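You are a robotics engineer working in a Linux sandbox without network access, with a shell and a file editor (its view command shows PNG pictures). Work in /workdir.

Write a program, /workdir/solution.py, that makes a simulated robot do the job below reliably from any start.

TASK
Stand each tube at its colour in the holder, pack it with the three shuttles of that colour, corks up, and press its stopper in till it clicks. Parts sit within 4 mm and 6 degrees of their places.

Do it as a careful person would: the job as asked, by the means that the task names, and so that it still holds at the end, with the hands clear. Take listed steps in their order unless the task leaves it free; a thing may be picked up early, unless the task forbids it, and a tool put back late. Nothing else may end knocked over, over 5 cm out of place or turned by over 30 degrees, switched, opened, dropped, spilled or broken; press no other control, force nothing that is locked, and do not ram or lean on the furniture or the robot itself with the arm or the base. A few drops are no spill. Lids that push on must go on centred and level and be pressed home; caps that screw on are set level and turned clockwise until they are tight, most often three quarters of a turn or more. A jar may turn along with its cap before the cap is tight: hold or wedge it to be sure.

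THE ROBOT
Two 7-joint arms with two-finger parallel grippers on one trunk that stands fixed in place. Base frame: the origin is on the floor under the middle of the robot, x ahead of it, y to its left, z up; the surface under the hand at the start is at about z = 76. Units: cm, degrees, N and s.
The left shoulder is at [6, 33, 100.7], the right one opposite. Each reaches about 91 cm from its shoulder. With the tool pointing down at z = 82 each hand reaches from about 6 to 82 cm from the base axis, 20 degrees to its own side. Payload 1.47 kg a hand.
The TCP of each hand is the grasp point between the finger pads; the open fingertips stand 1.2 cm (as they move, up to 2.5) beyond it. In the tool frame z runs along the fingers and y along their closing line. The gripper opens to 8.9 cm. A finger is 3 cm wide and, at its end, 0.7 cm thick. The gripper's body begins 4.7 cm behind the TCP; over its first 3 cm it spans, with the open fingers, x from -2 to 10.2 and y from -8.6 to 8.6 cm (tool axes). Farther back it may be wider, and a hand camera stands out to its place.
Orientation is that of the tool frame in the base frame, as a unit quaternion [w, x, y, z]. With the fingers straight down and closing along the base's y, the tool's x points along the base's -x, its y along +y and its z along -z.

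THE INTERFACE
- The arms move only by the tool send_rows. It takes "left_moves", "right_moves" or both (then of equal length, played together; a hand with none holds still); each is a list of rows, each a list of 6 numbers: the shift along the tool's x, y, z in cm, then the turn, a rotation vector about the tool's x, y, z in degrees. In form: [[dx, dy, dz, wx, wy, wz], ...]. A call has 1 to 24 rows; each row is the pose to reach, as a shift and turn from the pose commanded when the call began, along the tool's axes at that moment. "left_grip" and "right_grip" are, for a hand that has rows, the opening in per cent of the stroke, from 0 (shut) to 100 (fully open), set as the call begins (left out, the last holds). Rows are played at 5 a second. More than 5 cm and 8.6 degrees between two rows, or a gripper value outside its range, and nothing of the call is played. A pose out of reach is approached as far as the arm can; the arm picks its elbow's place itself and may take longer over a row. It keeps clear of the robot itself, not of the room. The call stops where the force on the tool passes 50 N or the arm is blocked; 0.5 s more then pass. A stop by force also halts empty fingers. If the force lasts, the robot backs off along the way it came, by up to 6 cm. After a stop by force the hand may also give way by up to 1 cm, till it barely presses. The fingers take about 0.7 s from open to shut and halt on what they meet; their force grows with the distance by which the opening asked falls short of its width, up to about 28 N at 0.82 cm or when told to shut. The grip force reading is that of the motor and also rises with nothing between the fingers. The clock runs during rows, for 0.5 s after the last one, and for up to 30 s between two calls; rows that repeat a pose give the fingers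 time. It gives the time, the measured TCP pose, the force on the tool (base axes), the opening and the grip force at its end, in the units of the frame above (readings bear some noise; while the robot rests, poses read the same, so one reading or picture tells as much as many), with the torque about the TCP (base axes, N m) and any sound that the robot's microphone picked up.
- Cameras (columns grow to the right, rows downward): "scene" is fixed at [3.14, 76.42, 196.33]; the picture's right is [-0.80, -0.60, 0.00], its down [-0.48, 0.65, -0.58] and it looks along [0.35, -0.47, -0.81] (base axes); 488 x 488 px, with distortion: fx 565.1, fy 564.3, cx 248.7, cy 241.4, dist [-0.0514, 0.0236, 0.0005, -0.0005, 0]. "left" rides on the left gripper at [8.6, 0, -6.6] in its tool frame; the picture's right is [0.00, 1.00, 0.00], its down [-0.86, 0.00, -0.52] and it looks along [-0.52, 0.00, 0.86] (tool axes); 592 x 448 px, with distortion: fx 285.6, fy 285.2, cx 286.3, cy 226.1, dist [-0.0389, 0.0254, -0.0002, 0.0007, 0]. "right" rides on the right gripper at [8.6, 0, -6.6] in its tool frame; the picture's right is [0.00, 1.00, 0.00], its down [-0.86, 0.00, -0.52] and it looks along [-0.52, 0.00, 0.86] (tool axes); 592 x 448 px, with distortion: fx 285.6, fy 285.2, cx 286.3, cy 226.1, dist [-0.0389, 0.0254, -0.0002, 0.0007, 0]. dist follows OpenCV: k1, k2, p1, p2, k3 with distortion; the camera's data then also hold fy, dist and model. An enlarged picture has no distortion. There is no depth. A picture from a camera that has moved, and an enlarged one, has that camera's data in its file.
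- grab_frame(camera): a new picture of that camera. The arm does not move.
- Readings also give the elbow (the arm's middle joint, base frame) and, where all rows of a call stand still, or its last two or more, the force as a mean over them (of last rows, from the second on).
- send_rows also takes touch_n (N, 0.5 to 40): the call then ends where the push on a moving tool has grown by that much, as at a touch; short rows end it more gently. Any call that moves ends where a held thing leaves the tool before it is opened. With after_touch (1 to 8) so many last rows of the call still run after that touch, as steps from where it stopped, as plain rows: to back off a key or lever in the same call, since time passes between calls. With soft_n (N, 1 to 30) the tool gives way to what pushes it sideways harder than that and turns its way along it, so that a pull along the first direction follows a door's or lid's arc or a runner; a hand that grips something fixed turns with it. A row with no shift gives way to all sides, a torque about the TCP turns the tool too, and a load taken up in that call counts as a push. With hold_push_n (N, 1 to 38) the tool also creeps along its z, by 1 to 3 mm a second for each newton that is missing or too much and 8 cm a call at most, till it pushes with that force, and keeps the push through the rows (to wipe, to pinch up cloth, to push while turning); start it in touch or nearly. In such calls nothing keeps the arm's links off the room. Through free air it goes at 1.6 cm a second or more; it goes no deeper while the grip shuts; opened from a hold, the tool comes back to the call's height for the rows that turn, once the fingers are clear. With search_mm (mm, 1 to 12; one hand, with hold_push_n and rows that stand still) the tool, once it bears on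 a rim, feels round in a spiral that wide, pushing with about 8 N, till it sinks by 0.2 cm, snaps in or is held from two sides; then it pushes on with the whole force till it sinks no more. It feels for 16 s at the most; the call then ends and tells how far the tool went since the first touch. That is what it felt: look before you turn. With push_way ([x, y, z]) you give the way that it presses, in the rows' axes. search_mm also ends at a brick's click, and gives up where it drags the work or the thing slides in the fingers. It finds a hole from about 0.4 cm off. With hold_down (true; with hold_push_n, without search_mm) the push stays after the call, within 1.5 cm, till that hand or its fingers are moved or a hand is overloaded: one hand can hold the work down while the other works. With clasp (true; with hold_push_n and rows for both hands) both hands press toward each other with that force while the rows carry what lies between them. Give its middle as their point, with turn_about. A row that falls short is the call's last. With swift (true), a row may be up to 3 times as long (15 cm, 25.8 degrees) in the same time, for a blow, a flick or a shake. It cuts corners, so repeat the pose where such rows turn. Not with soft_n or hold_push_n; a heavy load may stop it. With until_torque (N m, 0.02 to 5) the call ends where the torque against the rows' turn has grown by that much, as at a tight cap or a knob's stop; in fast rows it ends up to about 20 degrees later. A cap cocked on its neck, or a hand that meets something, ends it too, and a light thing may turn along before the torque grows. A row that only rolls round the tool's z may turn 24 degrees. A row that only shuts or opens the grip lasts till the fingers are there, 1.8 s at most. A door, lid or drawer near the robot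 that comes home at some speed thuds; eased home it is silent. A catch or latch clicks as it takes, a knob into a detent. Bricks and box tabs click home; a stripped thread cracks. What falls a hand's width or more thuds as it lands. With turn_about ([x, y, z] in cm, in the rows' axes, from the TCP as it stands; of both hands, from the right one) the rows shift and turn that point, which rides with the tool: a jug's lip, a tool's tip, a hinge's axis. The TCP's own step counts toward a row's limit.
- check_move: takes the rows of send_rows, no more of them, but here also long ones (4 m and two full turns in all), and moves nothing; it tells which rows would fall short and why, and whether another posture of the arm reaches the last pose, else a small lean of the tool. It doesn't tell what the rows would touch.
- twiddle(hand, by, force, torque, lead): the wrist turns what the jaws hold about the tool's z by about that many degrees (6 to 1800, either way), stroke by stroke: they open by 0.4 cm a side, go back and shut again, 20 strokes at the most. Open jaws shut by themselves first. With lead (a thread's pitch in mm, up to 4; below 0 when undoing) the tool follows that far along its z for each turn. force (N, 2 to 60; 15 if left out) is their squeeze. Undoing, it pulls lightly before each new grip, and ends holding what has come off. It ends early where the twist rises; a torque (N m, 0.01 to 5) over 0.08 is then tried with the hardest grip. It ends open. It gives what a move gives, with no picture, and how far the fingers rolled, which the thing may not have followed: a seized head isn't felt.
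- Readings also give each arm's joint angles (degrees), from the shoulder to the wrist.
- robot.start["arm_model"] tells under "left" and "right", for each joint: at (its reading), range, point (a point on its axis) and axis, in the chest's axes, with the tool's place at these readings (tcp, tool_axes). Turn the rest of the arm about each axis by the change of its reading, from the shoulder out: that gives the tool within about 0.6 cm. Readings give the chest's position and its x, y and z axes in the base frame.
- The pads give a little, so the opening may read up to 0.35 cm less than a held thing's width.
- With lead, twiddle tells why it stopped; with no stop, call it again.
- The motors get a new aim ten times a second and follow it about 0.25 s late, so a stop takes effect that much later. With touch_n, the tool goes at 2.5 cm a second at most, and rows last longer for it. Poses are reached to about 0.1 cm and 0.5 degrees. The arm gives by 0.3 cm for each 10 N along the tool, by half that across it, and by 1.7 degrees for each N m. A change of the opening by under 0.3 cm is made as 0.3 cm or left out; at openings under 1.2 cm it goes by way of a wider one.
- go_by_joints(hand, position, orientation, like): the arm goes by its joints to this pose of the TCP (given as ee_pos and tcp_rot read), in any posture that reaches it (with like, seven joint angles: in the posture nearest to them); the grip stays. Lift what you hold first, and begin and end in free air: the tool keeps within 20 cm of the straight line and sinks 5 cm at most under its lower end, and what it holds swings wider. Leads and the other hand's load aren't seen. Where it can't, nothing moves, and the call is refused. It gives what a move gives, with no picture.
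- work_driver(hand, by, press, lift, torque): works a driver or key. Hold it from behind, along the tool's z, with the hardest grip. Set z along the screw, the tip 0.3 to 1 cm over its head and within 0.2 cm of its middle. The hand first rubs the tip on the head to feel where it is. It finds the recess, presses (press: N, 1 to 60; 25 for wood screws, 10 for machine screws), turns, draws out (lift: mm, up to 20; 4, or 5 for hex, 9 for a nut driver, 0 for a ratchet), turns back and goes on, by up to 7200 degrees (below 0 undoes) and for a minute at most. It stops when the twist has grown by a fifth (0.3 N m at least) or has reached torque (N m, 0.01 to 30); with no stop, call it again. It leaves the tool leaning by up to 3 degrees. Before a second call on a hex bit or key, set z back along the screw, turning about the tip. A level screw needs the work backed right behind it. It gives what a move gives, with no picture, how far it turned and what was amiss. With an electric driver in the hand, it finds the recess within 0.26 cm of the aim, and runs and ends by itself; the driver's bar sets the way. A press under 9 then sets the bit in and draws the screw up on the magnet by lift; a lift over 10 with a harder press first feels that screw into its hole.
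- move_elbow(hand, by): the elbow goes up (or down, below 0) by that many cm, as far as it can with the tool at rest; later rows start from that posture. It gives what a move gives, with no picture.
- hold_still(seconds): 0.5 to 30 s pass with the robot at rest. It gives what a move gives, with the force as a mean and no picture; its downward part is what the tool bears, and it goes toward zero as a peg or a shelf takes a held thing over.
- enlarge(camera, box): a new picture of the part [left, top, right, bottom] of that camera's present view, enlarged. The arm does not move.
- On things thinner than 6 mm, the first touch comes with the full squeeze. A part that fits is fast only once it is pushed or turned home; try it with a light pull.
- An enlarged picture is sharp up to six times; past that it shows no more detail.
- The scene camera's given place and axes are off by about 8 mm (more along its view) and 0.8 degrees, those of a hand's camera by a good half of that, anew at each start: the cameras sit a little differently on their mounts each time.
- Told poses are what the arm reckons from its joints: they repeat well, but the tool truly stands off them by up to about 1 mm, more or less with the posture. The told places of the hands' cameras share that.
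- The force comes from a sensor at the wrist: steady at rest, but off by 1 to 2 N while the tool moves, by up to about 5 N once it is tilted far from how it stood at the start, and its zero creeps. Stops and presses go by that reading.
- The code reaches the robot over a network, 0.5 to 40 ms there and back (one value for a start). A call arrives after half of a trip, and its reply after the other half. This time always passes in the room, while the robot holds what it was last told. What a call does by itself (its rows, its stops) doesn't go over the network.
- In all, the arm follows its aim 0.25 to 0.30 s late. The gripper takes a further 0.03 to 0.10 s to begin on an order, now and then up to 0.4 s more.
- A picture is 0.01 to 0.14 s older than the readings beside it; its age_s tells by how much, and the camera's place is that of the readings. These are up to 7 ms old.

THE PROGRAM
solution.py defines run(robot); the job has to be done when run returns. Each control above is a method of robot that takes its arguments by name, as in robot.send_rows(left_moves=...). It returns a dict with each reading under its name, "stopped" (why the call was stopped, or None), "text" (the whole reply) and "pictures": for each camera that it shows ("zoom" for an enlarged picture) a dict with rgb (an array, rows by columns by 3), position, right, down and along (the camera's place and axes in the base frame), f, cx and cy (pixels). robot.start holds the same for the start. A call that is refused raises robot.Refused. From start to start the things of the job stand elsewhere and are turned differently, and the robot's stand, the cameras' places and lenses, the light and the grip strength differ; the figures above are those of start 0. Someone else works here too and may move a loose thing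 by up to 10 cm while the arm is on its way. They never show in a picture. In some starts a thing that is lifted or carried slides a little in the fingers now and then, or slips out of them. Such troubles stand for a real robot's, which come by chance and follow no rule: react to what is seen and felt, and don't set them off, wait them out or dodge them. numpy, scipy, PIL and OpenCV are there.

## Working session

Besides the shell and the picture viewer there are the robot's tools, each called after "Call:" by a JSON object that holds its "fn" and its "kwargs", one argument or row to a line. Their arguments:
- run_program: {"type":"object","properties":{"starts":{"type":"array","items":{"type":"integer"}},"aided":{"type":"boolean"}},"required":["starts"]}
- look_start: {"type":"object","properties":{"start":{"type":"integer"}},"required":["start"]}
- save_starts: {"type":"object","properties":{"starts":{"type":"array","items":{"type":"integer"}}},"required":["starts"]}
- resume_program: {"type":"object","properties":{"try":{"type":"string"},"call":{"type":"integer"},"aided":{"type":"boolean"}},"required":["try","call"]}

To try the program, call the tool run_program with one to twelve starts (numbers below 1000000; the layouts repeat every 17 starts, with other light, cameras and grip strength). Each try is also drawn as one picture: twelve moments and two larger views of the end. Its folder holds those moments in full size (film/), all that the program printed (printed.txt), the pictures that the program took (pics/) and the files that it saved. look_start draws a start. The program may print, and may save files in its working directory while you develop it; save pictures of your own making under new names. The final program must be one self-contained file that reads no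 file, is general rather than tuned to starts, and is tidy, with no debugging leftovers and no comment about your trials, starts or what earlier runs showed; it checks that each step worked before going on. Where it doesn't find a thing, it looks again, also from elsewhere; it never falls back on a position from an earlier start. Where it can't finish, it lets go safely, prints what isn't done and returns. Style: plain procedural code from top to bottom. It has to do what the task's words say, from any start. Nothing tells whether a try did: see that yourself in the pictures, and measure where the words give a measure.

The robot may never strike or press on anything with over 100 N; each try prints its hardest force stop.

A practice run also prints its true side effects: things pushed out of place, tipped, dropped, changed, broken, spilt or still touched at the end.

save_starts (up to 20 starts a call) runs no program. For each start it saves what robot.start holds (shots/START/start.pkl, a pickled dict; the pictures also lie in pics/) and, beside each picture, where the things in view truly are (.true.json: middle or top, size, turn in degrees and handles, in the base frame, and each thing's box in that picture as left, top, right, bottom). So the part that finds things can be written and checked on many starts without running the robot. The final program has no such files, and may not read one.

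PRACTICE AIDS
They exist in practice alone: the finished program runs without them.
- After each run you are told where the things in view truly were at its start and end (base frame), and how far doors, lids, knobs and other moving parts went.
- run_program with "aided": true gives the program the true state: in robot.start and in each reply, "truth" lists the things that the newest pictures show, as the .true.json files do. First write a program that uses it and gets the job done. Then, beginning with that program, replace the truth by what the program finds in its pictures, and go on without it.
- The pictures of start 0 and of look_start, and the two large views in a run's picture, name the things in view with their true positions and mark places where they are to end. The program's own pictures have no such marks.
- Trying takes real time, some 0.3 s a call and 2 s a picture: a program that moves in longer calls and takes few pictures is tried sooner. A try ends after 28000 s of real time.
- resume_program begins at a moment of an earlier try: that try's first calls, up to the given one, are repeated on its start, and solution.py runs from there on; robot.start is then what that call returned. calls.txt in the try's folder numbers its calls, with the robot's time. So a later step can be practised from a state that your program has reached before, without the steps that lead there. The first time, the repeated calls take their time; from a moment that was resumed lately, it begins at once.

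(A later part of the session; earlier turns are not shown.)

View /workdir/view/m3.png

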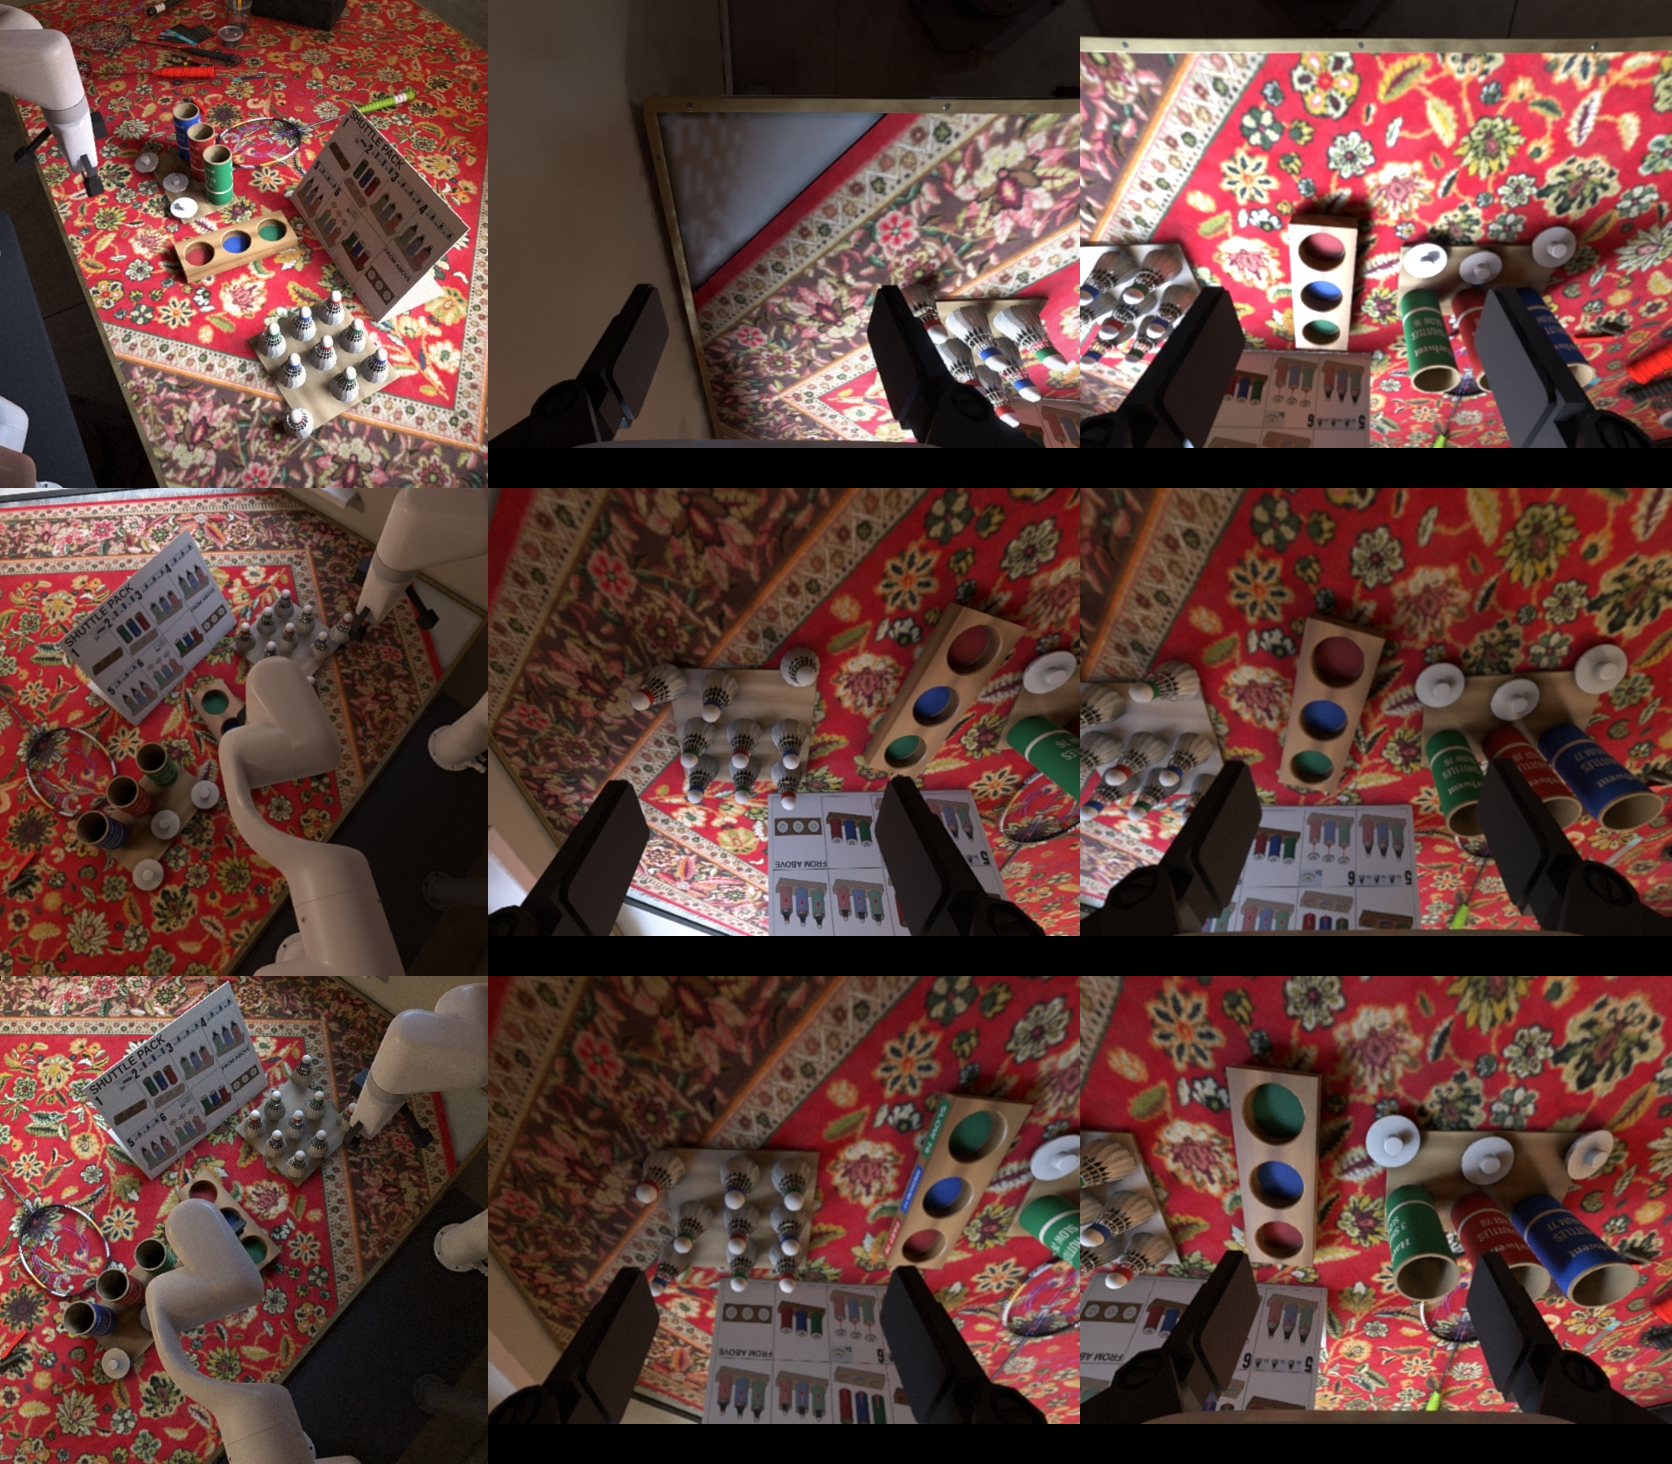

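```bash
cd /workdir; cat > solution.py <<'E'
import numpy as np
def run(robot):
    print(robot.start.keys())
    print(robot.start.get('truth'))
    r=robot.enlarge(camera='scene', box=[280,95,480,325])
    print(r['text'])
    print({k:v for k,v in r['pictures']['zoom'].items() if k!='rgb'}, r['pictures']['zoom']['rgb'].shape)
    r=robot.enlarge(camera='scene', box=[120,90,250,230])
    r=robot.enlarge(camera='left', box=[310,210,490,300])
    print({k:v for k,v in r['pictures']['zoom'].items() if k!='rgb'}, r['pictures']['zoom']['rgb'].shape)
    r=robot.enlarge(camera='left', box=[190,200,300,360])
    r=robot.enlarge(camera='scene', box=[240,280,400,440])
    r=robot.send_rows(left_moves=[[-2,0,0,0,0,0]])
    print(r['text'], r.keys(), r['pictures'].keys())
    r=robot.grab_frame(camera='left')
    print(r['text'], r.keys(), r['pictures'].keys())
    r=robot.check_move(left_moves=[[-30,0,0,0,0,0],[-40,0,0,0,0,0],[-50,0,0,0,0,0]])
    print(r)
    r=robot.hold_still(seconds=0.5)
    print(r['text'], r.keys(), r['pictures'].keys())
E
```

```text
(no output)
```

Call:
{"fn": "run_program", "kwargs": {
  "starts": [3],
  "aided": true
}}

```text
start 3: the program ran to its end; ended at 2 s after 9 calls; force stops 0; side effects: none; picture: runs/002_start3/film.png
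truly, at the start (base frame, cm): tube holder middle [65.2, 3.8, 77.8], turned 175.0 degrees; short green tube middle [69.2, 21.3, 84.4], turned -90.0 degrees; green-band shuttle middle [60.1, -23.3, 81.1], turned 92.0 degrees; green-band shuttle middle [68.5, -38.5, 81.1], turned 92.0 degrees; green-band shuttle middle [76.0, -30.5, 81.1], turned 92.0 degrees; short blue tube middle [69.0, 40.3, 84.4], turned -90.0 degrees; blue-band shuttle middle [60.4, -31.0, 81.1], turned 92.0 degrees; blue-band shuttle middle [67.9, -23.0, 81.1], turned 92.0 degrees; blue-band shuttle middle [76.3, -38.3, 81.1], turned 92.0 degrees; short red tube middle [69.1, 30.8, 84.4], turned -90.0 degrees; red-band shuttle middle [55.6, -40.6, 80.9], turned 61.0 degrees; red-band shuttle middle [68.2, -30.8, 81.1], turned 92.0 degrees; red-band shuttle middle [75.7, -22.7, 81.1], turned 92.0 degrees; white tube stopper middle [56.0, 41.9, 78.0], turned -4.0 degrees; white tube stopper middle [60.4, 30.7, 78.0], turned 90.0 degrees; white tube stopper middle [58.8, 21.2, 78.0], turned 16.0 degrees
truly, at the end (base frame, cm): tube holder middle [65.2, 3.8, 77.8], turned 175.0 degrees; short green tube middle [69.2, 21.3, 84.4], turned -90.0 degrees; green-band shuttle middle [60.1, -23.3, 81.1], turned 92.0 degrees; green-band shuttle middle [68.5, -38.5, 81.1], turned 92.0 degrees; green-band shuttle middle [76.0, -30.5, 81.1], turned 92.0 degrees; short blue tube middle [69.0, 40.3, 84.4], turned -90.0 degrees; blue-band shuttle middle [60.4, -31.0, 81.1], turned 92.0 degrees; blue-band shuttle middle [67.9, -23.0, 81.1], turned 92.0 degrees; blue-band shuttle middle [76.3, -38.3, 81.1], turned 92.0 degrees; short red tube middle [69.1, 30.8, 84.4], turned -90.0 degrees; red-band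 shuttle middle [55.6, -40.6, 80.9], turned 61.0 degrees; red-band shuttle middle [68.2, -30.8, 81.1], turned 92.0 degrees; red-band shuttle middle [75.7, -22.7, 81.1], turned 92.0 degrees; white tube stopper middle [56.0, 41.9, 78.0], turned -4.0 degrees; white tube stopper middle [60.4, 30.7, 78.0], turned 90.0 degrees; white tube stopper middle [58.8, 21.2, 78.0], turned 16.0 degrees
: 0, 'foot_top_z': [76.8, 85.5]}, {'name': 'blue-band shuttle', 'centre': [67.9, -23.0, 81.1], 'size': [6.2, 5.9, 8.7], 'yaw': 92.0, 'tilt': 0, 'foot_top_z': [76.8, 85.5]}, {'name': 'blue-band shuttle', 'centre': [76.3, -38.3, 81.1], 'size': [6.2, 5.9, 8.7], 'yaw': 92.0, 'tilt': 0, 'foot_top_z': [76.8, 85.5]}, {'name': 'short red tube', 'centre': [69.1, 30.8, 84.4], 'size': [7.0, 7.0, 15.2], 'yaw': -90.0, 'tilt': 0, 'foot_top_z': [76.8, 92.0]}, {'name': 'red-band shuttle', 'centre': [55.6, -40.6, 80.9], 'size': [6.2, 5.9, 8.7], 'yaw': 61.0, 'tilt': 12, 'foot_top_z': [75.7, 86.0]}, {'name': 'red-band shuttle', 'centre': [68.2, -30.8, 81.1], 'size': [6.2, 5.9, 8.7], 'yaw': 92.0, 'tilt': 0, 'foot_top_z': [76.8, 85.5]}, {'name': 'red-band shuttle', 'centre': [75.7, -22.7, 81.1], 'size': [6.2, 5.9, 8.7], 'yaw': 92.0, 'tilt': 0, 'foot_top_z': [76.8, 85.5]}, {'name': 'white tube stopper', 'centre': [56.0, 41.9, 78.0], 'size': [7.0, 7.0, 2.5], 'yaw': -4.0, 'tilt': 15, 'foot_top_z': [75.8, 80.2]}, {'name': 'white tube stopper', 'centre': [60.4, 30.7, 78.0], 'size': [7.0, 7.0, 2.5], 'yaw': 90.0, 'tilt': 0, 'foot_top_z': [76.8, 79.3]}, {'name': 'white tube stopper', 'centre': [58.8, 21.2, 78.0], 'size': [7.0, 7.0, 2.5], 'yaw': 16.0, 'tilt': 0, 'foot_top_z': [76.8, 79.3]}], 'pictures': {}}
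time: 2.1
left_ee_pos: [39.59, 11.07, 108.89]
left_tcp_rot: [0.0, -0.001, 1.0, 0.0]
left_contact_force: [-0.1, 0.3, 0.1]
left_mean force: [-0.04, 0.25, 0.05]
left_torque: [-0.03, -0.01, 0.0]
left_opening: 8.88
left_gripper_force: 0.1
left_joint angles: [51.2, -15.5, -15.3, 112.4, -4.1, 82.6, -143.0]
left_elbow: [5.2, 36.19, 130.3]
right_ee_pos: [33.3, -62.38, 100.9]
right_tcp_rot: [-0.001, 0.0, 1.0, 0.0]
right_contact_force: [0.0, 0.3, -0.1]
right_mean force: [0.04, 0.29, -0.12]
right_torque: [-0.05, 0.01, 0.0]
right_opening: 8.88
right_gripper_force: 0.0
right_joint angles: [-27.7, -15.3, -17.4, 125.1, -4.9, 69.6, 137.1]
right_elbow: [2.7, -32.99, 130.29]
chest position: [0.0, -0.01, 100.71]
chest axes: [[1.0, 0.0, 0.0], [0.0, 1.0, 0.0], [0.0, 0.0, 1.0]] dict_keys(['stopped', 'text', 'time', 'left_ee_pos', 'left_tcp_rot', 'left_contact_force', 'left_mean force', 'left_torque', 'left_opening', 'left_gripper_force', 'left_joint angles', 'left_elbow', 'right_ee_pos', 'right_tcp_rot', 'right_contact_force', 'right_mean force', 'right_torque', 'right_opening', 'right_gripper_force', 'right_joint angles', 'right_elbow', 'chest position', 'chest axes', 'truth', 'pictures']) dict_keys([])
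```

```bash
cd /workdir; ls -R runs; grep -v "truth\|'name'" runs/002_start3/printed.txt | cut -c1-400 | head -70; grep -o "^{'stopped.\{0,700\}" runs/002_start3/printed.txt; cat runs/002_start3/calls.txt
```

```text
runs:
002_start3

runs/002_start3:
calls.txt
film
film.png
pics
printed.txt
solution.py

runs/002_start3/film:
00_0s.png
01_0s.png
02_0s.png
03_0s.png
04_0s.png
05_0s.png
06_2s.png
07_2s.png
08_2s.png
09_2s.png
10_2s.png
11_2s.png

runs/002_start3/pics:
000_left.json
000_left.png
000_right.json
000_right.png
000_scene.json
000_scene.png
001_zoom.json
001_zoom.png
002_zoom.json
002_zoom.png
003_zoom.json
003_zoom.png
004_zoom.json
004_zoom.png
005_zoom.json
005_zoom.png
007_left.json
007_left.png
2.09 times; it has an f, cx and cy of its own
{'position': array([ 31.31, -65.19, 177.81]), 'right': array([ 0.8821, -0.4711,  0.    ]), 'down': array([-0.3745, -0.7013, -0.6066]), 'along': array([ 0.2858,  0.5351, -0.795 ]), 'f': 1070.1, 'cx': -34.2, 'cy': 311.0, 'age_s': 0.107} (488, 488, 3)
{'position': array([ 28.88,  10.97, 115.68]), 'right': array([-1.2e-03,  1.0e+00, -8.0e-04]), 'down': array([0.8553, 0.0015, 0.5182]), 'along': array([ 0.5182,  0.    , -0.8553]), 'f': 925.8, 'cx': -76.9, 'cy': 129.9, 'age_s': 0.128} (450, 592, 3)
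time: 1.0
left_ee_pos: [39.67, 11.11, 109.01]
left_tcp_rot: [0.0, -0.001, 1.0, 0.0]
left_contact_force: [0.0, 0.3, 0.3]
left_torque: [-0.04, -0.01, 0.0]
left_opening: 8.88
left_gripper_force: 0.0
left_joint angles: [51.2, -15.4, -15.4, 112.1, -4.1, 82.8, -143.1]
left_elbow: [5.32, 36.12, 130.3]
right_ee_pos: [33.31, -62.36, 100.9]
right_tcp_rot: [-0.001, 0.0, 1.0, 0.0]
right_contact_force: [0.2, 0.3, 0.0]
right_torque: [-0.04, 0.03, 0.0]
right_opening: 8.88
right_gripper_force: 0.1
right_joint angles: [-27.7, -15.3, -17.4, 125.1, -4.9, 69.6, 137.1]
right_elbow: [2.7, -32.99, 130.29]
left joints allow a turn about the tool's z of: [30.0, -330.0]
chest position: [0.0, -0.01, 100.71]
time: 2.1
left_ee_pos: [39.59, 11.07, 108.89]
left_tcp_rot: [0.0, -0.001, 1.0, 0.0]
left_contact_force: [-0.1, 0.3, 0.1]
left_mean force: [-0.04, 0.25, 0.05]
left_torque: [-0.03, -0.01, 0.0]
left_opening: 8.88
left_gripper_force: 0.1
left_joint angles: [51.2, -15.5, -15.3, 112.4, -4.1, 82.6, -143.0]
left_elbow: [5.2, 36.19, 130.3]
right_ee_pos: [33.3, -62.38, 100.9]
right_tcp_rot: [-0.001, 0.0, 1.0, 0.0]
right_contact_force: [0.0, 0.3, -0.1]
right_mean force: [0.04, 0.29, -0.12]
right_torque: [-0.05, 0.01, 0.0]
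right_opening: 8.88
right_gripper_force: 0.0
right_joint angles: [-27.7, -15.3, -17.4, 125.1, -4.9, 69.6, 137.1]
right_elbow: [2.7, -32.99, 130.29]
chest position: [0.0, -0.01, 100.71]
{'stopped': None, 'text': 'left hand would fall short: row 1, 2, 3 (row 1: the arm is stretched; short by 4.0 cm and 0.0 degrees; no clear posture reaches the last pose from here)', 'left hand would fall short': 'row 1, 2, 3 (row 1: the arm is stretched; short by 4.0 cm and 0.0 degrees; no clear posture reaches the last pose from here)', 'truth': [{'name': 'tube holder', 'centre': [65.2, 3.8, 77.8], 'size': [28.5, 10.0, 3.6], 'yaw': 175.0, 'tilt': 0, 'foot_top_z': [76.0, 79.6]}, {'name': 'short green tube', 'centre': [69.2, 21.3, 84.4], 'size': [7.0, 7.0, 15.2], 'yaw': -90.0, 'tilt': 0, 'foot_top_z': [76.8, 92.0]}, {'name': 'green-band shuttle', 'centre': [60.1, -23.3, 81.1], 'size': [6.2, 5.9, 8.7],
1 0.1 s enlarge
2 0.1 s enlarge
3 0.1 s enlarge
4 0.2 s enlarge
5 0.2 s enlarge
6 1.0 s send_rows
7 1.1 s grab_frame
8 1.1 s check_move
9 2.1 s hold_still
```

View /workdir/runs/002_start3/film.png

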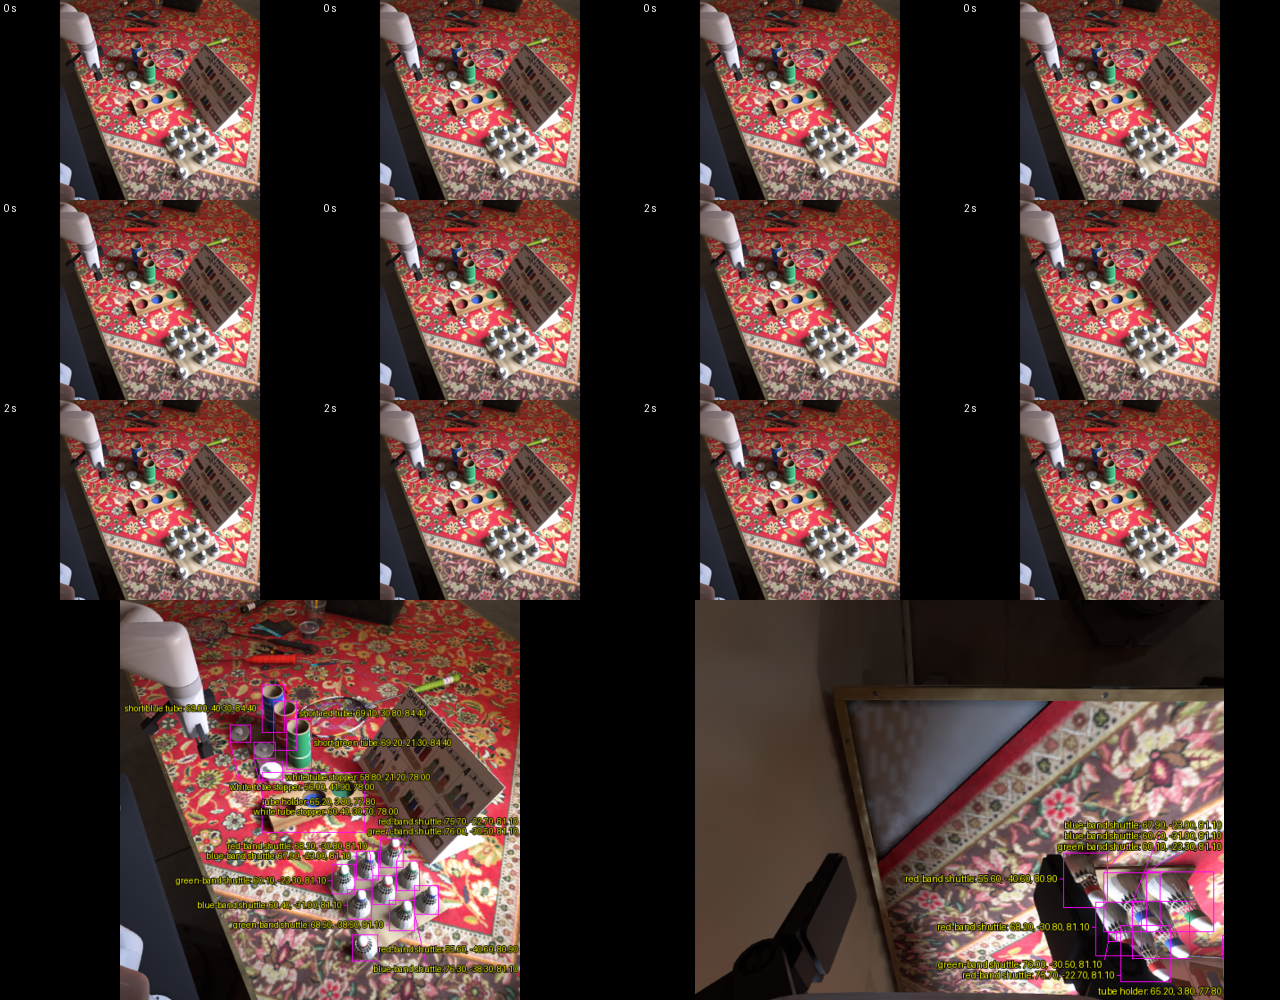

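```bash
cd /workdir; python3 -c "
from PIL import Image
import numpy as np
ims=[np.array(Image.open(f'runs/002_start3/pics/00{i}_zoom.png').convert('RGB')) for i in range(1,6)]
print([i.shape for i in ims])
ims=[np.pad(i,((0,600-i.shape[0]),(0,600-i.shape[1]),(0,0))) for i in ims]
ims.append(ims[0]*0)
Image.fromarray(np.vstack([np.hstack(ims[:3]),np.hstack(ims[3:])])).save('view/a.png')
"; head -c 1500 runs/002_start3/printed.txt | cut -c1-600
```

```text
[(488, 488, 3), (488, 488, 3), (450, 592, 3), (450, 592, 3), (488, 488, 3)]
dict_keys(['stopped', 'text', 'time', 'left_ee_pos', 'left_tcp_rot', 'left_contact_force', 'left_torque', 'left_opening', 'left_gripper_force', 'left_joint angles', 'left_elbow', 'right_ee_pos', 'right_tcp_rot', 'right_contact_force', 'right_torque', 'right_opening', 'right_gripper_force', 'right_joint angles', 'right_elbow', 'chest position', 'chest axes', 'truth', 'pictures', 'arm_model'])
[{'name': 'tube holder', 'centre': [65.2, 3.8, 77.8], 'size': [28.5, 10.0, 3.6], 'yaw': 175.0, 'tilt': 0, 'foot_top_z': [76.0, 79.6]}, {'name': 'short green tube', 'centre': [69.2, 21.3, 84.4], 'size': [7.0, 7.0, 15.2], 'yaw': -90.0, 'tilt': 0, 'foot_top_z': [76.8, 92.0]}, {'name': 'green-band shuttle', 'centre': [60.1, -23.3, 81.1], 'size': [6.2, 5.9, 8.7], 'yaw': 92.0, 'tilt': 0, 'foot_top_z': [76.8, 85.5]}, {'name': 'green-band shuttle', 'centre': [68.5, -38.5, 81.1], 'size': [6.2, 5.9, 8.7], 'yaw': 92.0, 'tilt': 0, 'foot_top_z': [76.8, 85.5]}, {'name': 'green-band shuttle', 'centre': [76.0
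```

View /workdir/view/a.png

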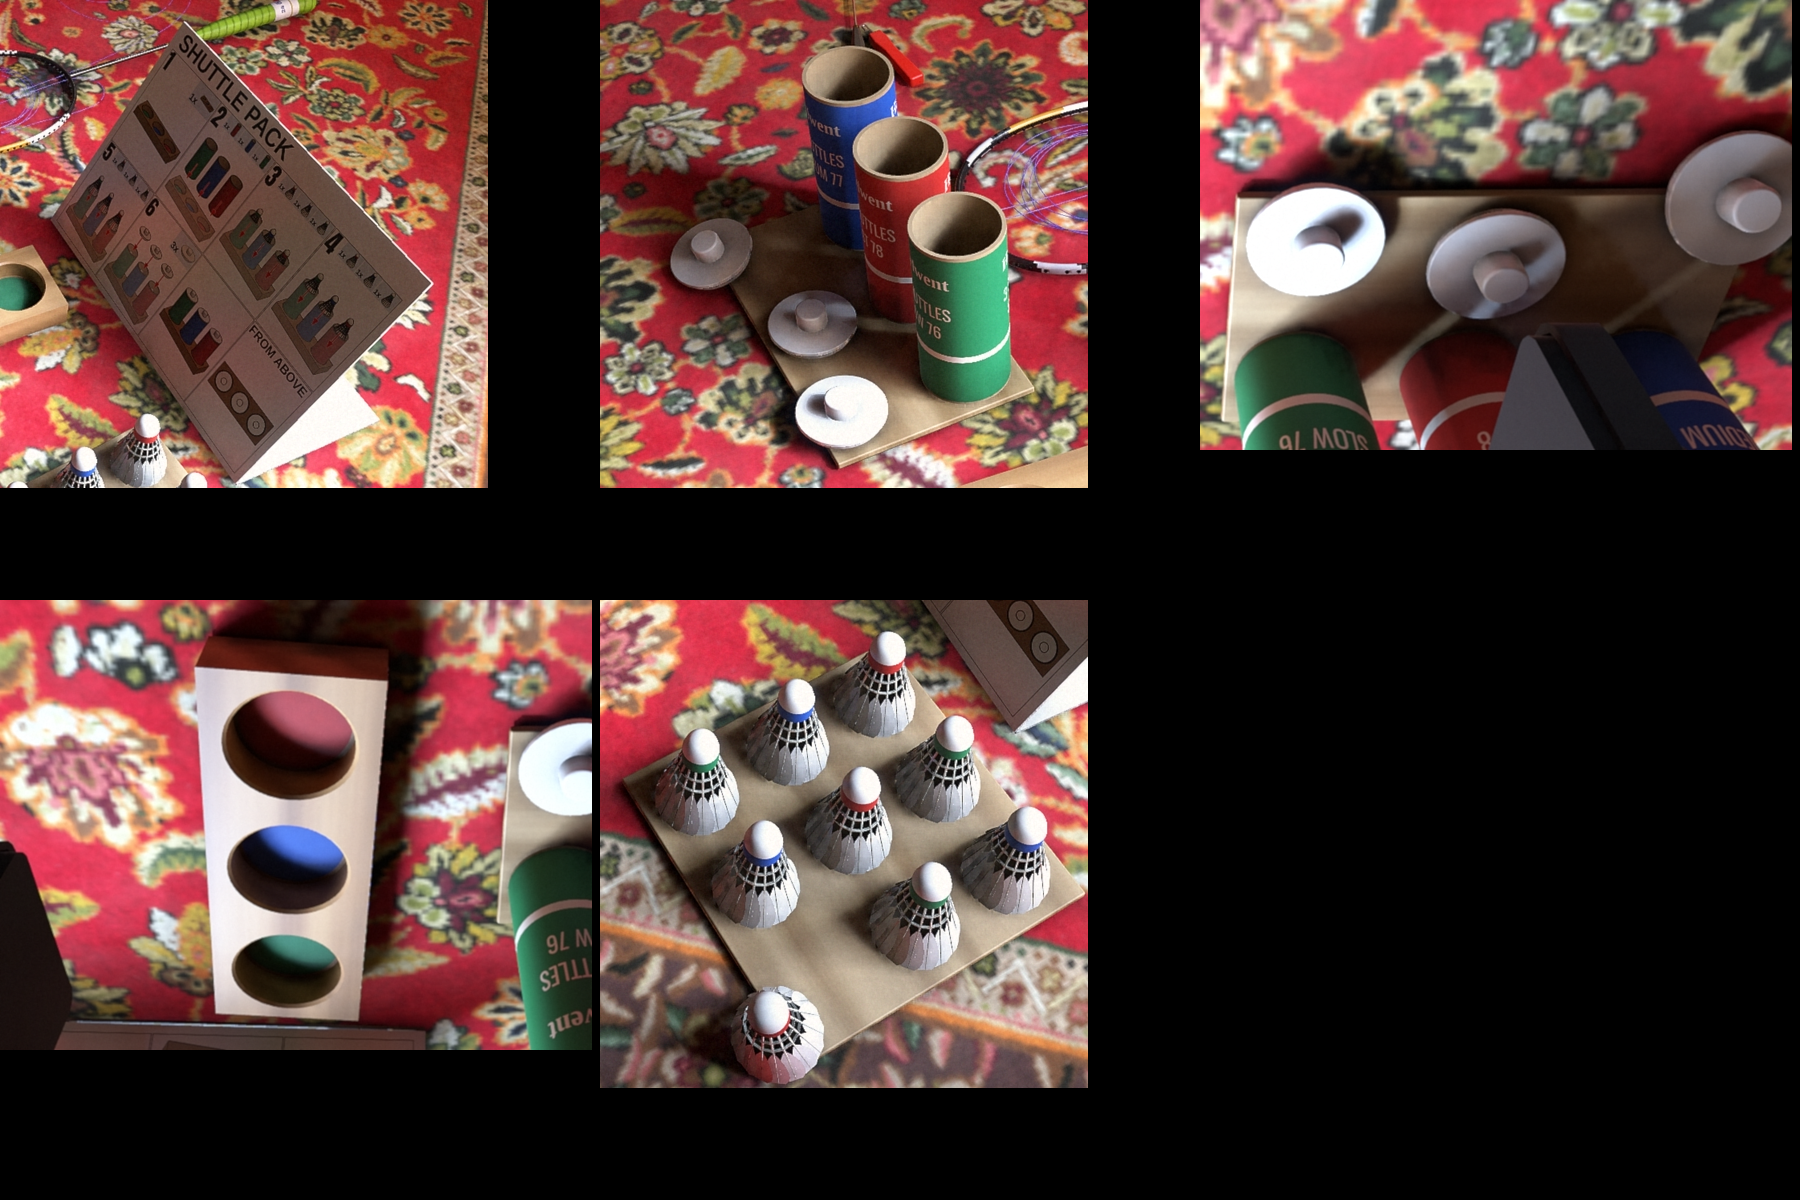

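```bash
mkdir -p /workdir/dev; cd /workdir/dev; cat > kin.py <<'E'
import numpy as np, pickle
from scipy.spatial.transform import Rotation as Rot
from scipy.optimize import least_squares
d=pickle.load(open('/workdir/shots/0/start.pkl','rb'))
M=d['arm_model']; chest=np.array(d['chest position'])
def fk(hand,q,all=False):
    m=M[hand]; R=np.eye(3); t=np.zeros(3); pts=[]
    for i in range(7):
        a=np.array(m['axis'][i]); a=a/np.linalg.norm(a); p=np.array(m['point'][i])
        pts.append(R@p+t+chest)
        Ri=Rot.from_rotvec(a*np.radians(q[i]-m['at'][i])).as_matrix()
        t=t+R@(p-Ri@p); R=R@Ri
    P=R@np.array(m['tcp'])+t+chest; A=R@np.array(m['tool_axes']).T
    return (P,A,pts) if all else (P,A)
def frame(psi,th):
    psi,th=np.radians([psi,th])
    z=np.array([np.sin(th)*np.cos(psi),np.sin(th)*np.sin(psi),-np.cos(th)])
    x=np.array([np.cos(th)*np.cos(psi),np.cos(th)*np.sin(psi),np.sin(th)])
    return np.column_stack([x,np.cross(z,x),z])
def ik(hand,p,R,q0):
    r=np.array(M[hand]['range'])
    def f(q):
        P,A=fk(hand,q)
        return np.r_[P-p,Rot.from_matrix(R.T@A).as_rotvec()*30,(q-q0)*0.001,q[2]*0.003]
    s=least_squares(f,q0,bounds=(r[:,0],r[:,1]))
    return s.x,np.linalg.norm(s.fun[:6])
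if __name__=='__main__':
    for h in ['left','right']:
        P,A,pts=fk(h,[0,0,0,90,0,90,0],True); print(h,P.round(1),A.round(2),np.array(pts).round(1))
    for h,p,psi,th in [('left',[55,20,105],0,35),('right',[55,-20,105],0,35),('right',[71.4,19.7,103],39,45),('right',[71.4,19.7,103],39,50),('right',[46,-30,85],0,35),('right',[46,-30,85],0,45),('left',[46,55,79],0,30),('left',[45,14,95],-20,30),('right',[80,-42,85],0,30)]:
        q,e=ik(h,np.array(p,float),frame(psi,th),np.array([0,0,0,110,0,60,0.]))
        print(h,p,psi,th,q.round(0),round(e,2))
E
python3 kin.py
```

```text
left [ 53.1  33.  113.1] [[ 1. -0.  0.]
 [-0. -1. -0.]
 [ 0.  0. -1.]] [[  6.   33.  100.7]
 [  6.   33.  100.7]
 [  6.   33.  130. ]
 [ 11.2  33.  130. ]
 [ 45.5  33.  137.8]
 [ 45.5  33.  137.8]
 [ 53.1  33.  128.1]]
right [ 53.1 -33.  113.1] [[ 1.  0. -0.]
 [ 0. -1.  0.]
 [-0. -0. -1.]] [[  6.  -33.  100.7]
 [  6.  -33.  100.7]
 [  6.  -33.  130. ]
 [ 11.3 -33.  130. ]
 [ 45.5 -33.  137.8]
 [ 45.5 -33.  137.8]
 [ 53.1 -33.  128.1]]
left [55, 20, 105] 0 35 [ 14. -16.   3. 134. -18.  30.  30.] 0.0
right [55, -20, 105] 0 35 [ 14. -16.   3. 134. -18.  30.  30.] 0.0
right [71.4, 19.7, 103] 39 45 [38. 51.  2. 52. -2. 32.  1.] 0.0
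right [71.4, 19.7, 103] 39 50 [38. 48.  2. 60. -2. 22.  1.] 0.0
right [46, -30, 85] 0 35 [  9.  -8.   5. 167.  29. -16. -16.] 0.0
right [46, -30, 85] 0 45 [ 10.   0.   1. 172.  13. -38.  -2.] 0.0
left [46, 55, 79] 0 30 [ -24.   11.   -2.  141.   88.   13. -111.] 0.0
left [45, 14, 95] -20 30 [ 23. -22.   3. 154.  -7.  18.  12.] 0.0
right [80, -42, 85] 0 30 [ -8.  44.   2.  85.   8.  22. -14.] 0.0
```

Call:
{"fn": "look_start", "kwargs": {
  "start": 9
}}

```text
time: 0.0
left_ee_pos: [39.24, 24.57, 111.79]
left_tcp_rot: [0.0, -0.001, 1.0, -0.001]
left_contact_force: [0.0, 0.0, 0.0]
left_torque: [0.0, 0.0, 0.0]
left_opening: 8.89
left_gripper_force: 0.0
left_joint angles: [60.0, -31.7, -32.1, 115.9, -16.2, 91.7, -148.5]
left_elbow: [2.59, 44.5, 128.0]
right_ee_pos: [30.34, -49.42, 102.07]
right_tcp_rot: [0.0, 0.0, 1.0, 0.0]
right_contact_force: [0.0, 0.0, 0.0]
right_torque: [0.0, 0.0, 0.0]
right_opening: 8.89
right_gripper_force: 0.0
right_joint angles: [-71.3, -42.7, 27.6, 139.7, 18.6, 80.1, 126.5]
right_elbow: [3.01, -16.7, 125.4]
chest position: [0.0, 0.0, 100.7]
chest axes: [[1.0, 0.0, 0.0], [0.0, 1.0, 0.0], [0.0, 0.0, 1.0]]
pictures: runs/003_start9/pics/000_scene.png, runs/003_start9/pics/000_right.png, runs/003_start9/pics/000_left.png
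```

View /workdir/runs/003_start9/pics/000_scene.png

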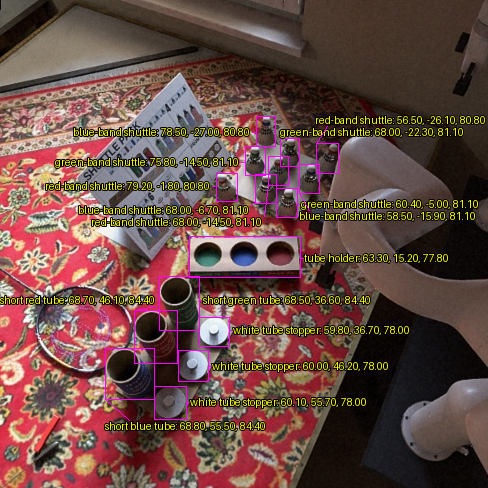

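```bash
cd /workdir; python3 -c "
from PIL import Image
import numpy as np
ims=[np.array(Image.open(f'shots/{s}/pics/000_scene.png').convert('RGB')) for s in [6,7,8,9,10,12,14,15]]
Image.fromarray(np.vstack([np.hstack(ims[:4]),np.hstack(ims[4:])])).save('view/a.png')
"
```

```text
(no output)
```

View /workdir/view/a.png

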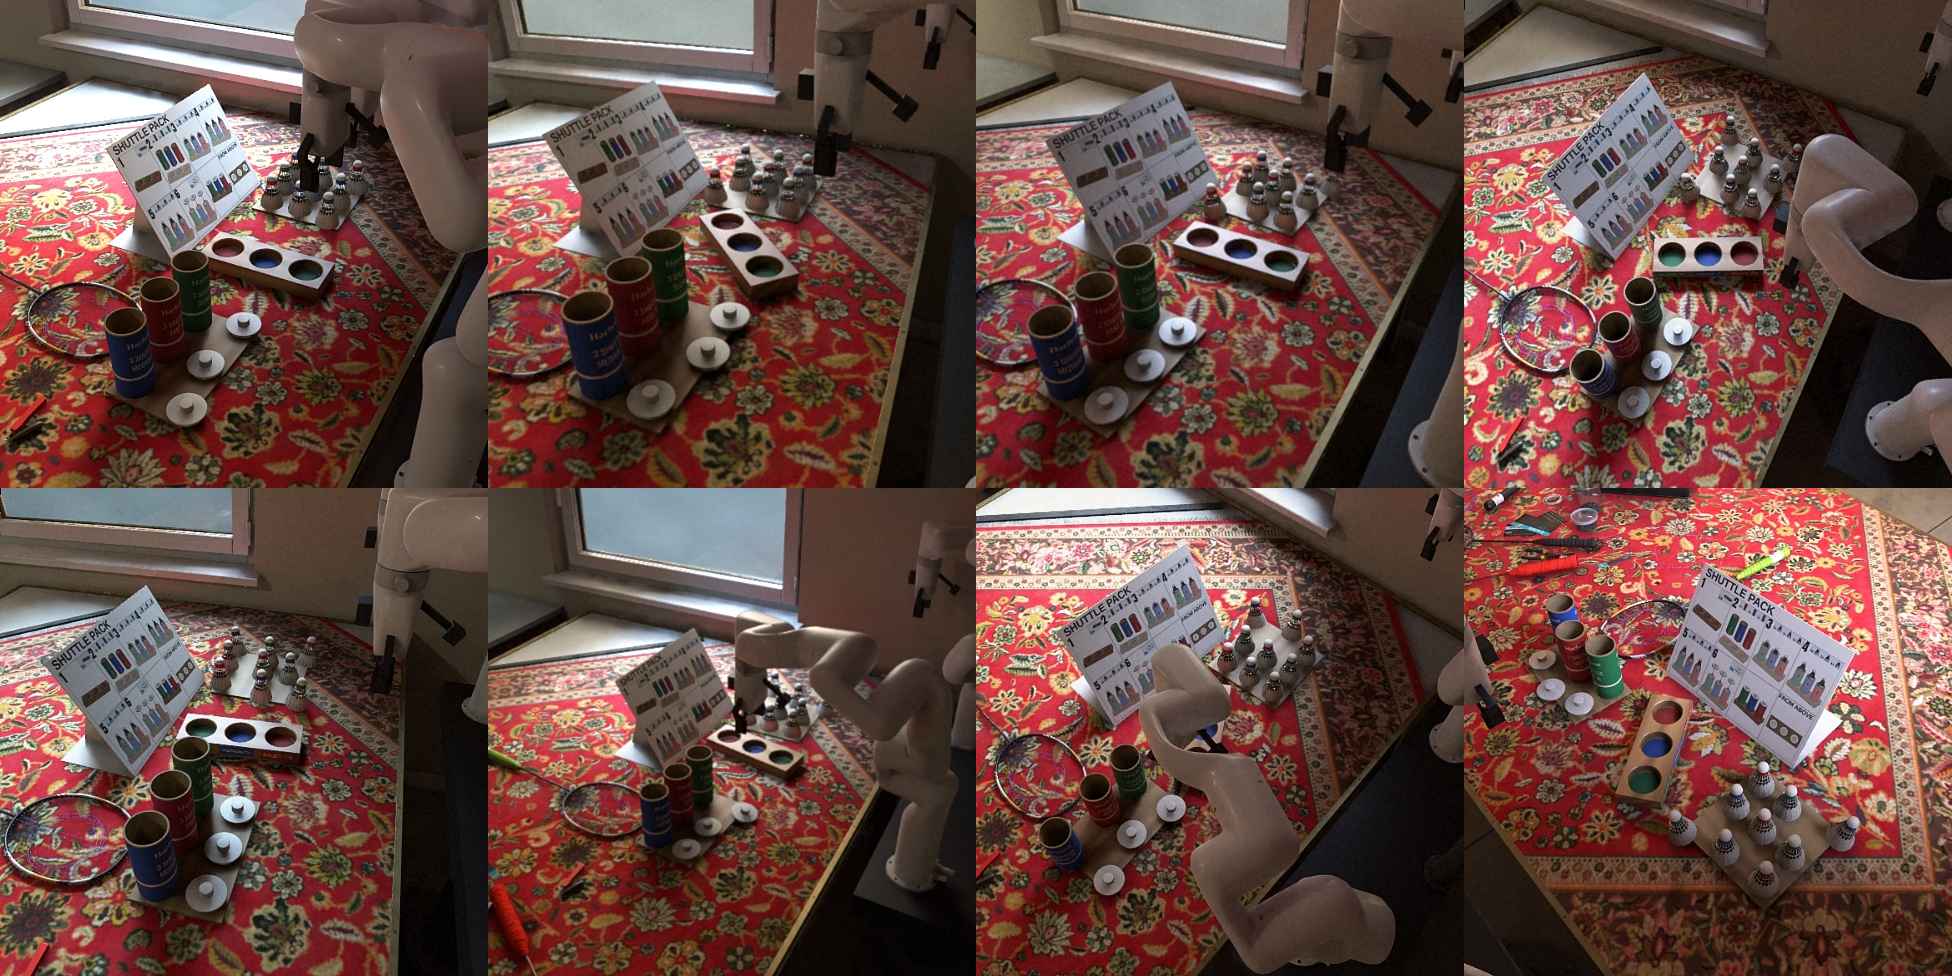

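```bash
cd /workdir/dev; cat > base0.py <<'E'
import numpy as np, cv2, pickle
from scipy.spatial.transform import Rotation as Rot
LOG=[]
NOW={}
def frame(psi,th):
    psi,th=np.radians([psi,th])
    z=np.array([np.sin(th)*np.cos(psi),np.sin(th)*np.sin(psi),-np.cos(th)])
    x=np.array([np.cos(th)*np.cos(psi),np.cos(th)*np.sin(psi),np.sin(th)])
    return np.column_stack([x,np.cross(z,x),z])
def note(r):
    NOW.update({k:v for k,v in r.items() if k!='pictures'}); return r
def pose(h):
    w,x,y,z=NOW[h+'_tcp_rot']
    return np.array(NOW[h+'_ee_pos'],float),Rot.from_quat([x,y,z,w]).as_matrix()
def move(robot,h,p,R=None,grip=None,step=3.5,turn=6.0,rest=1,**kw):
    p0,R0=pose(h)
    if R is None: R=R0
    d=R0.T@(np.array(p,float)-p0); w=Rot.from_matrix(R0.T@R).as_rotvec(degrees=True)
    n=int(np.ceil(max(np.linalg.norm(d)/step,np.linalg.norm(w)/turn,1)))
    if n>22:
        move(robot,h,(p0+p)/2,R0@Rot.from_rotvec(w/2,degrees=True).as_matrix(),grip,step,turn,0,**kw)
        return move(robot,h,p,R,grip,step,turn,rest,**kw)
    rows=[list(np.r_[d,w]*(i+1)/n) for i in range(n)]
    rows+=[rows[-1]]*rest
    a={h+'_moves':rows}
    if grip is not None: a[h+'_grip']=grip
    r=note(robot.send_rows(**a,**kw))
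    if r['stopped']: print('STOP',r['stopped'])
    return r
def snap(robot,h,tag,box=None):
    r=note(robot.grab_frame(camera=h) if box is None else robot.enlarge(camera=h,box=box))
    pic=r['pictures'][h if box is None else 'zoom']
    LOG.append(dict(tag=tag,cam=h,pic=pic,now=dict(NOW)))
    return pic
def dump():
    pickle.dump(LOG,open('log.pkl','wb'))
def show(h,s=''):
    p,R=pose(h)
    print(s,'t',NOW['time'],p,'psi %.2f th %.2f'%(np.degrees(np.arctan2(R[0,1],-R[1,1])),np.degrees(np.arctan2(R[2,0],-R[2,2]))),'F',NOW[h+'_contact_force'],'op',NOW[h+'_opening'],NOW[h+'_gripper_force'],'q',NOW[h+'_joint angles'])
def things(name):
    return [t for t in NOW['truth'] if name in t['name']]
E
cat > ex1.py <<'E'
def run(robot):
    note(robot.start)
    for h,s in (('left',1),('right',-1)):
        p,R=pose(h)
        r=note(robot.go_by_joints(hand=h,position=[48,28*s,108],orientation=[float(v) for v in np.roll(Rot.from_matrix(frame(0,20)).as_quat(),1)],like=[5,-20,0,125,0,50,0]))
        show(h,'joints'); print(r['stopped'])
    for h,s in (('left',1),('right',-1)):
        for i,(x,y,z,psi,th) in enumerate([(48,25,104,0,30),(56,25,104,0,30),(56,15,104,0,30),(52,20,104,35,30),(52,20,104,-35,30),(44,20,104,0,5),(60,20,104,0,45),(64,30,104,0,30),(64,30,112,0,35),(62,8,102,-20*s,35)]):
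            move(robot,h,[x,y*s,z],frame(psi,th),rest=0)
            show(h,'arrive')
            for k in range(2 if i<4 else 1):
                note(robot.hold_still(seconds=0.5)); show(h,'  still')
            snap(robot,h,'cal')
        if h=='left':
            move(robot,h,[56,20,102],frame(0,30))
            snap(robot,'scene','gripper')
            for g in (100,80,50,30,0):
                move(robot,h,[56,20,102],frame(0,30),grip=g,rest=4); show(h,'grip%d'%g)
                snap(robot,h,'grip%d'%g)
            move(robot,h,[45,35,108],frame(0,10),grip=100)
    dump()
E
cat base0.py ex1.py > ../solution.py
```

```text
(no output)
```

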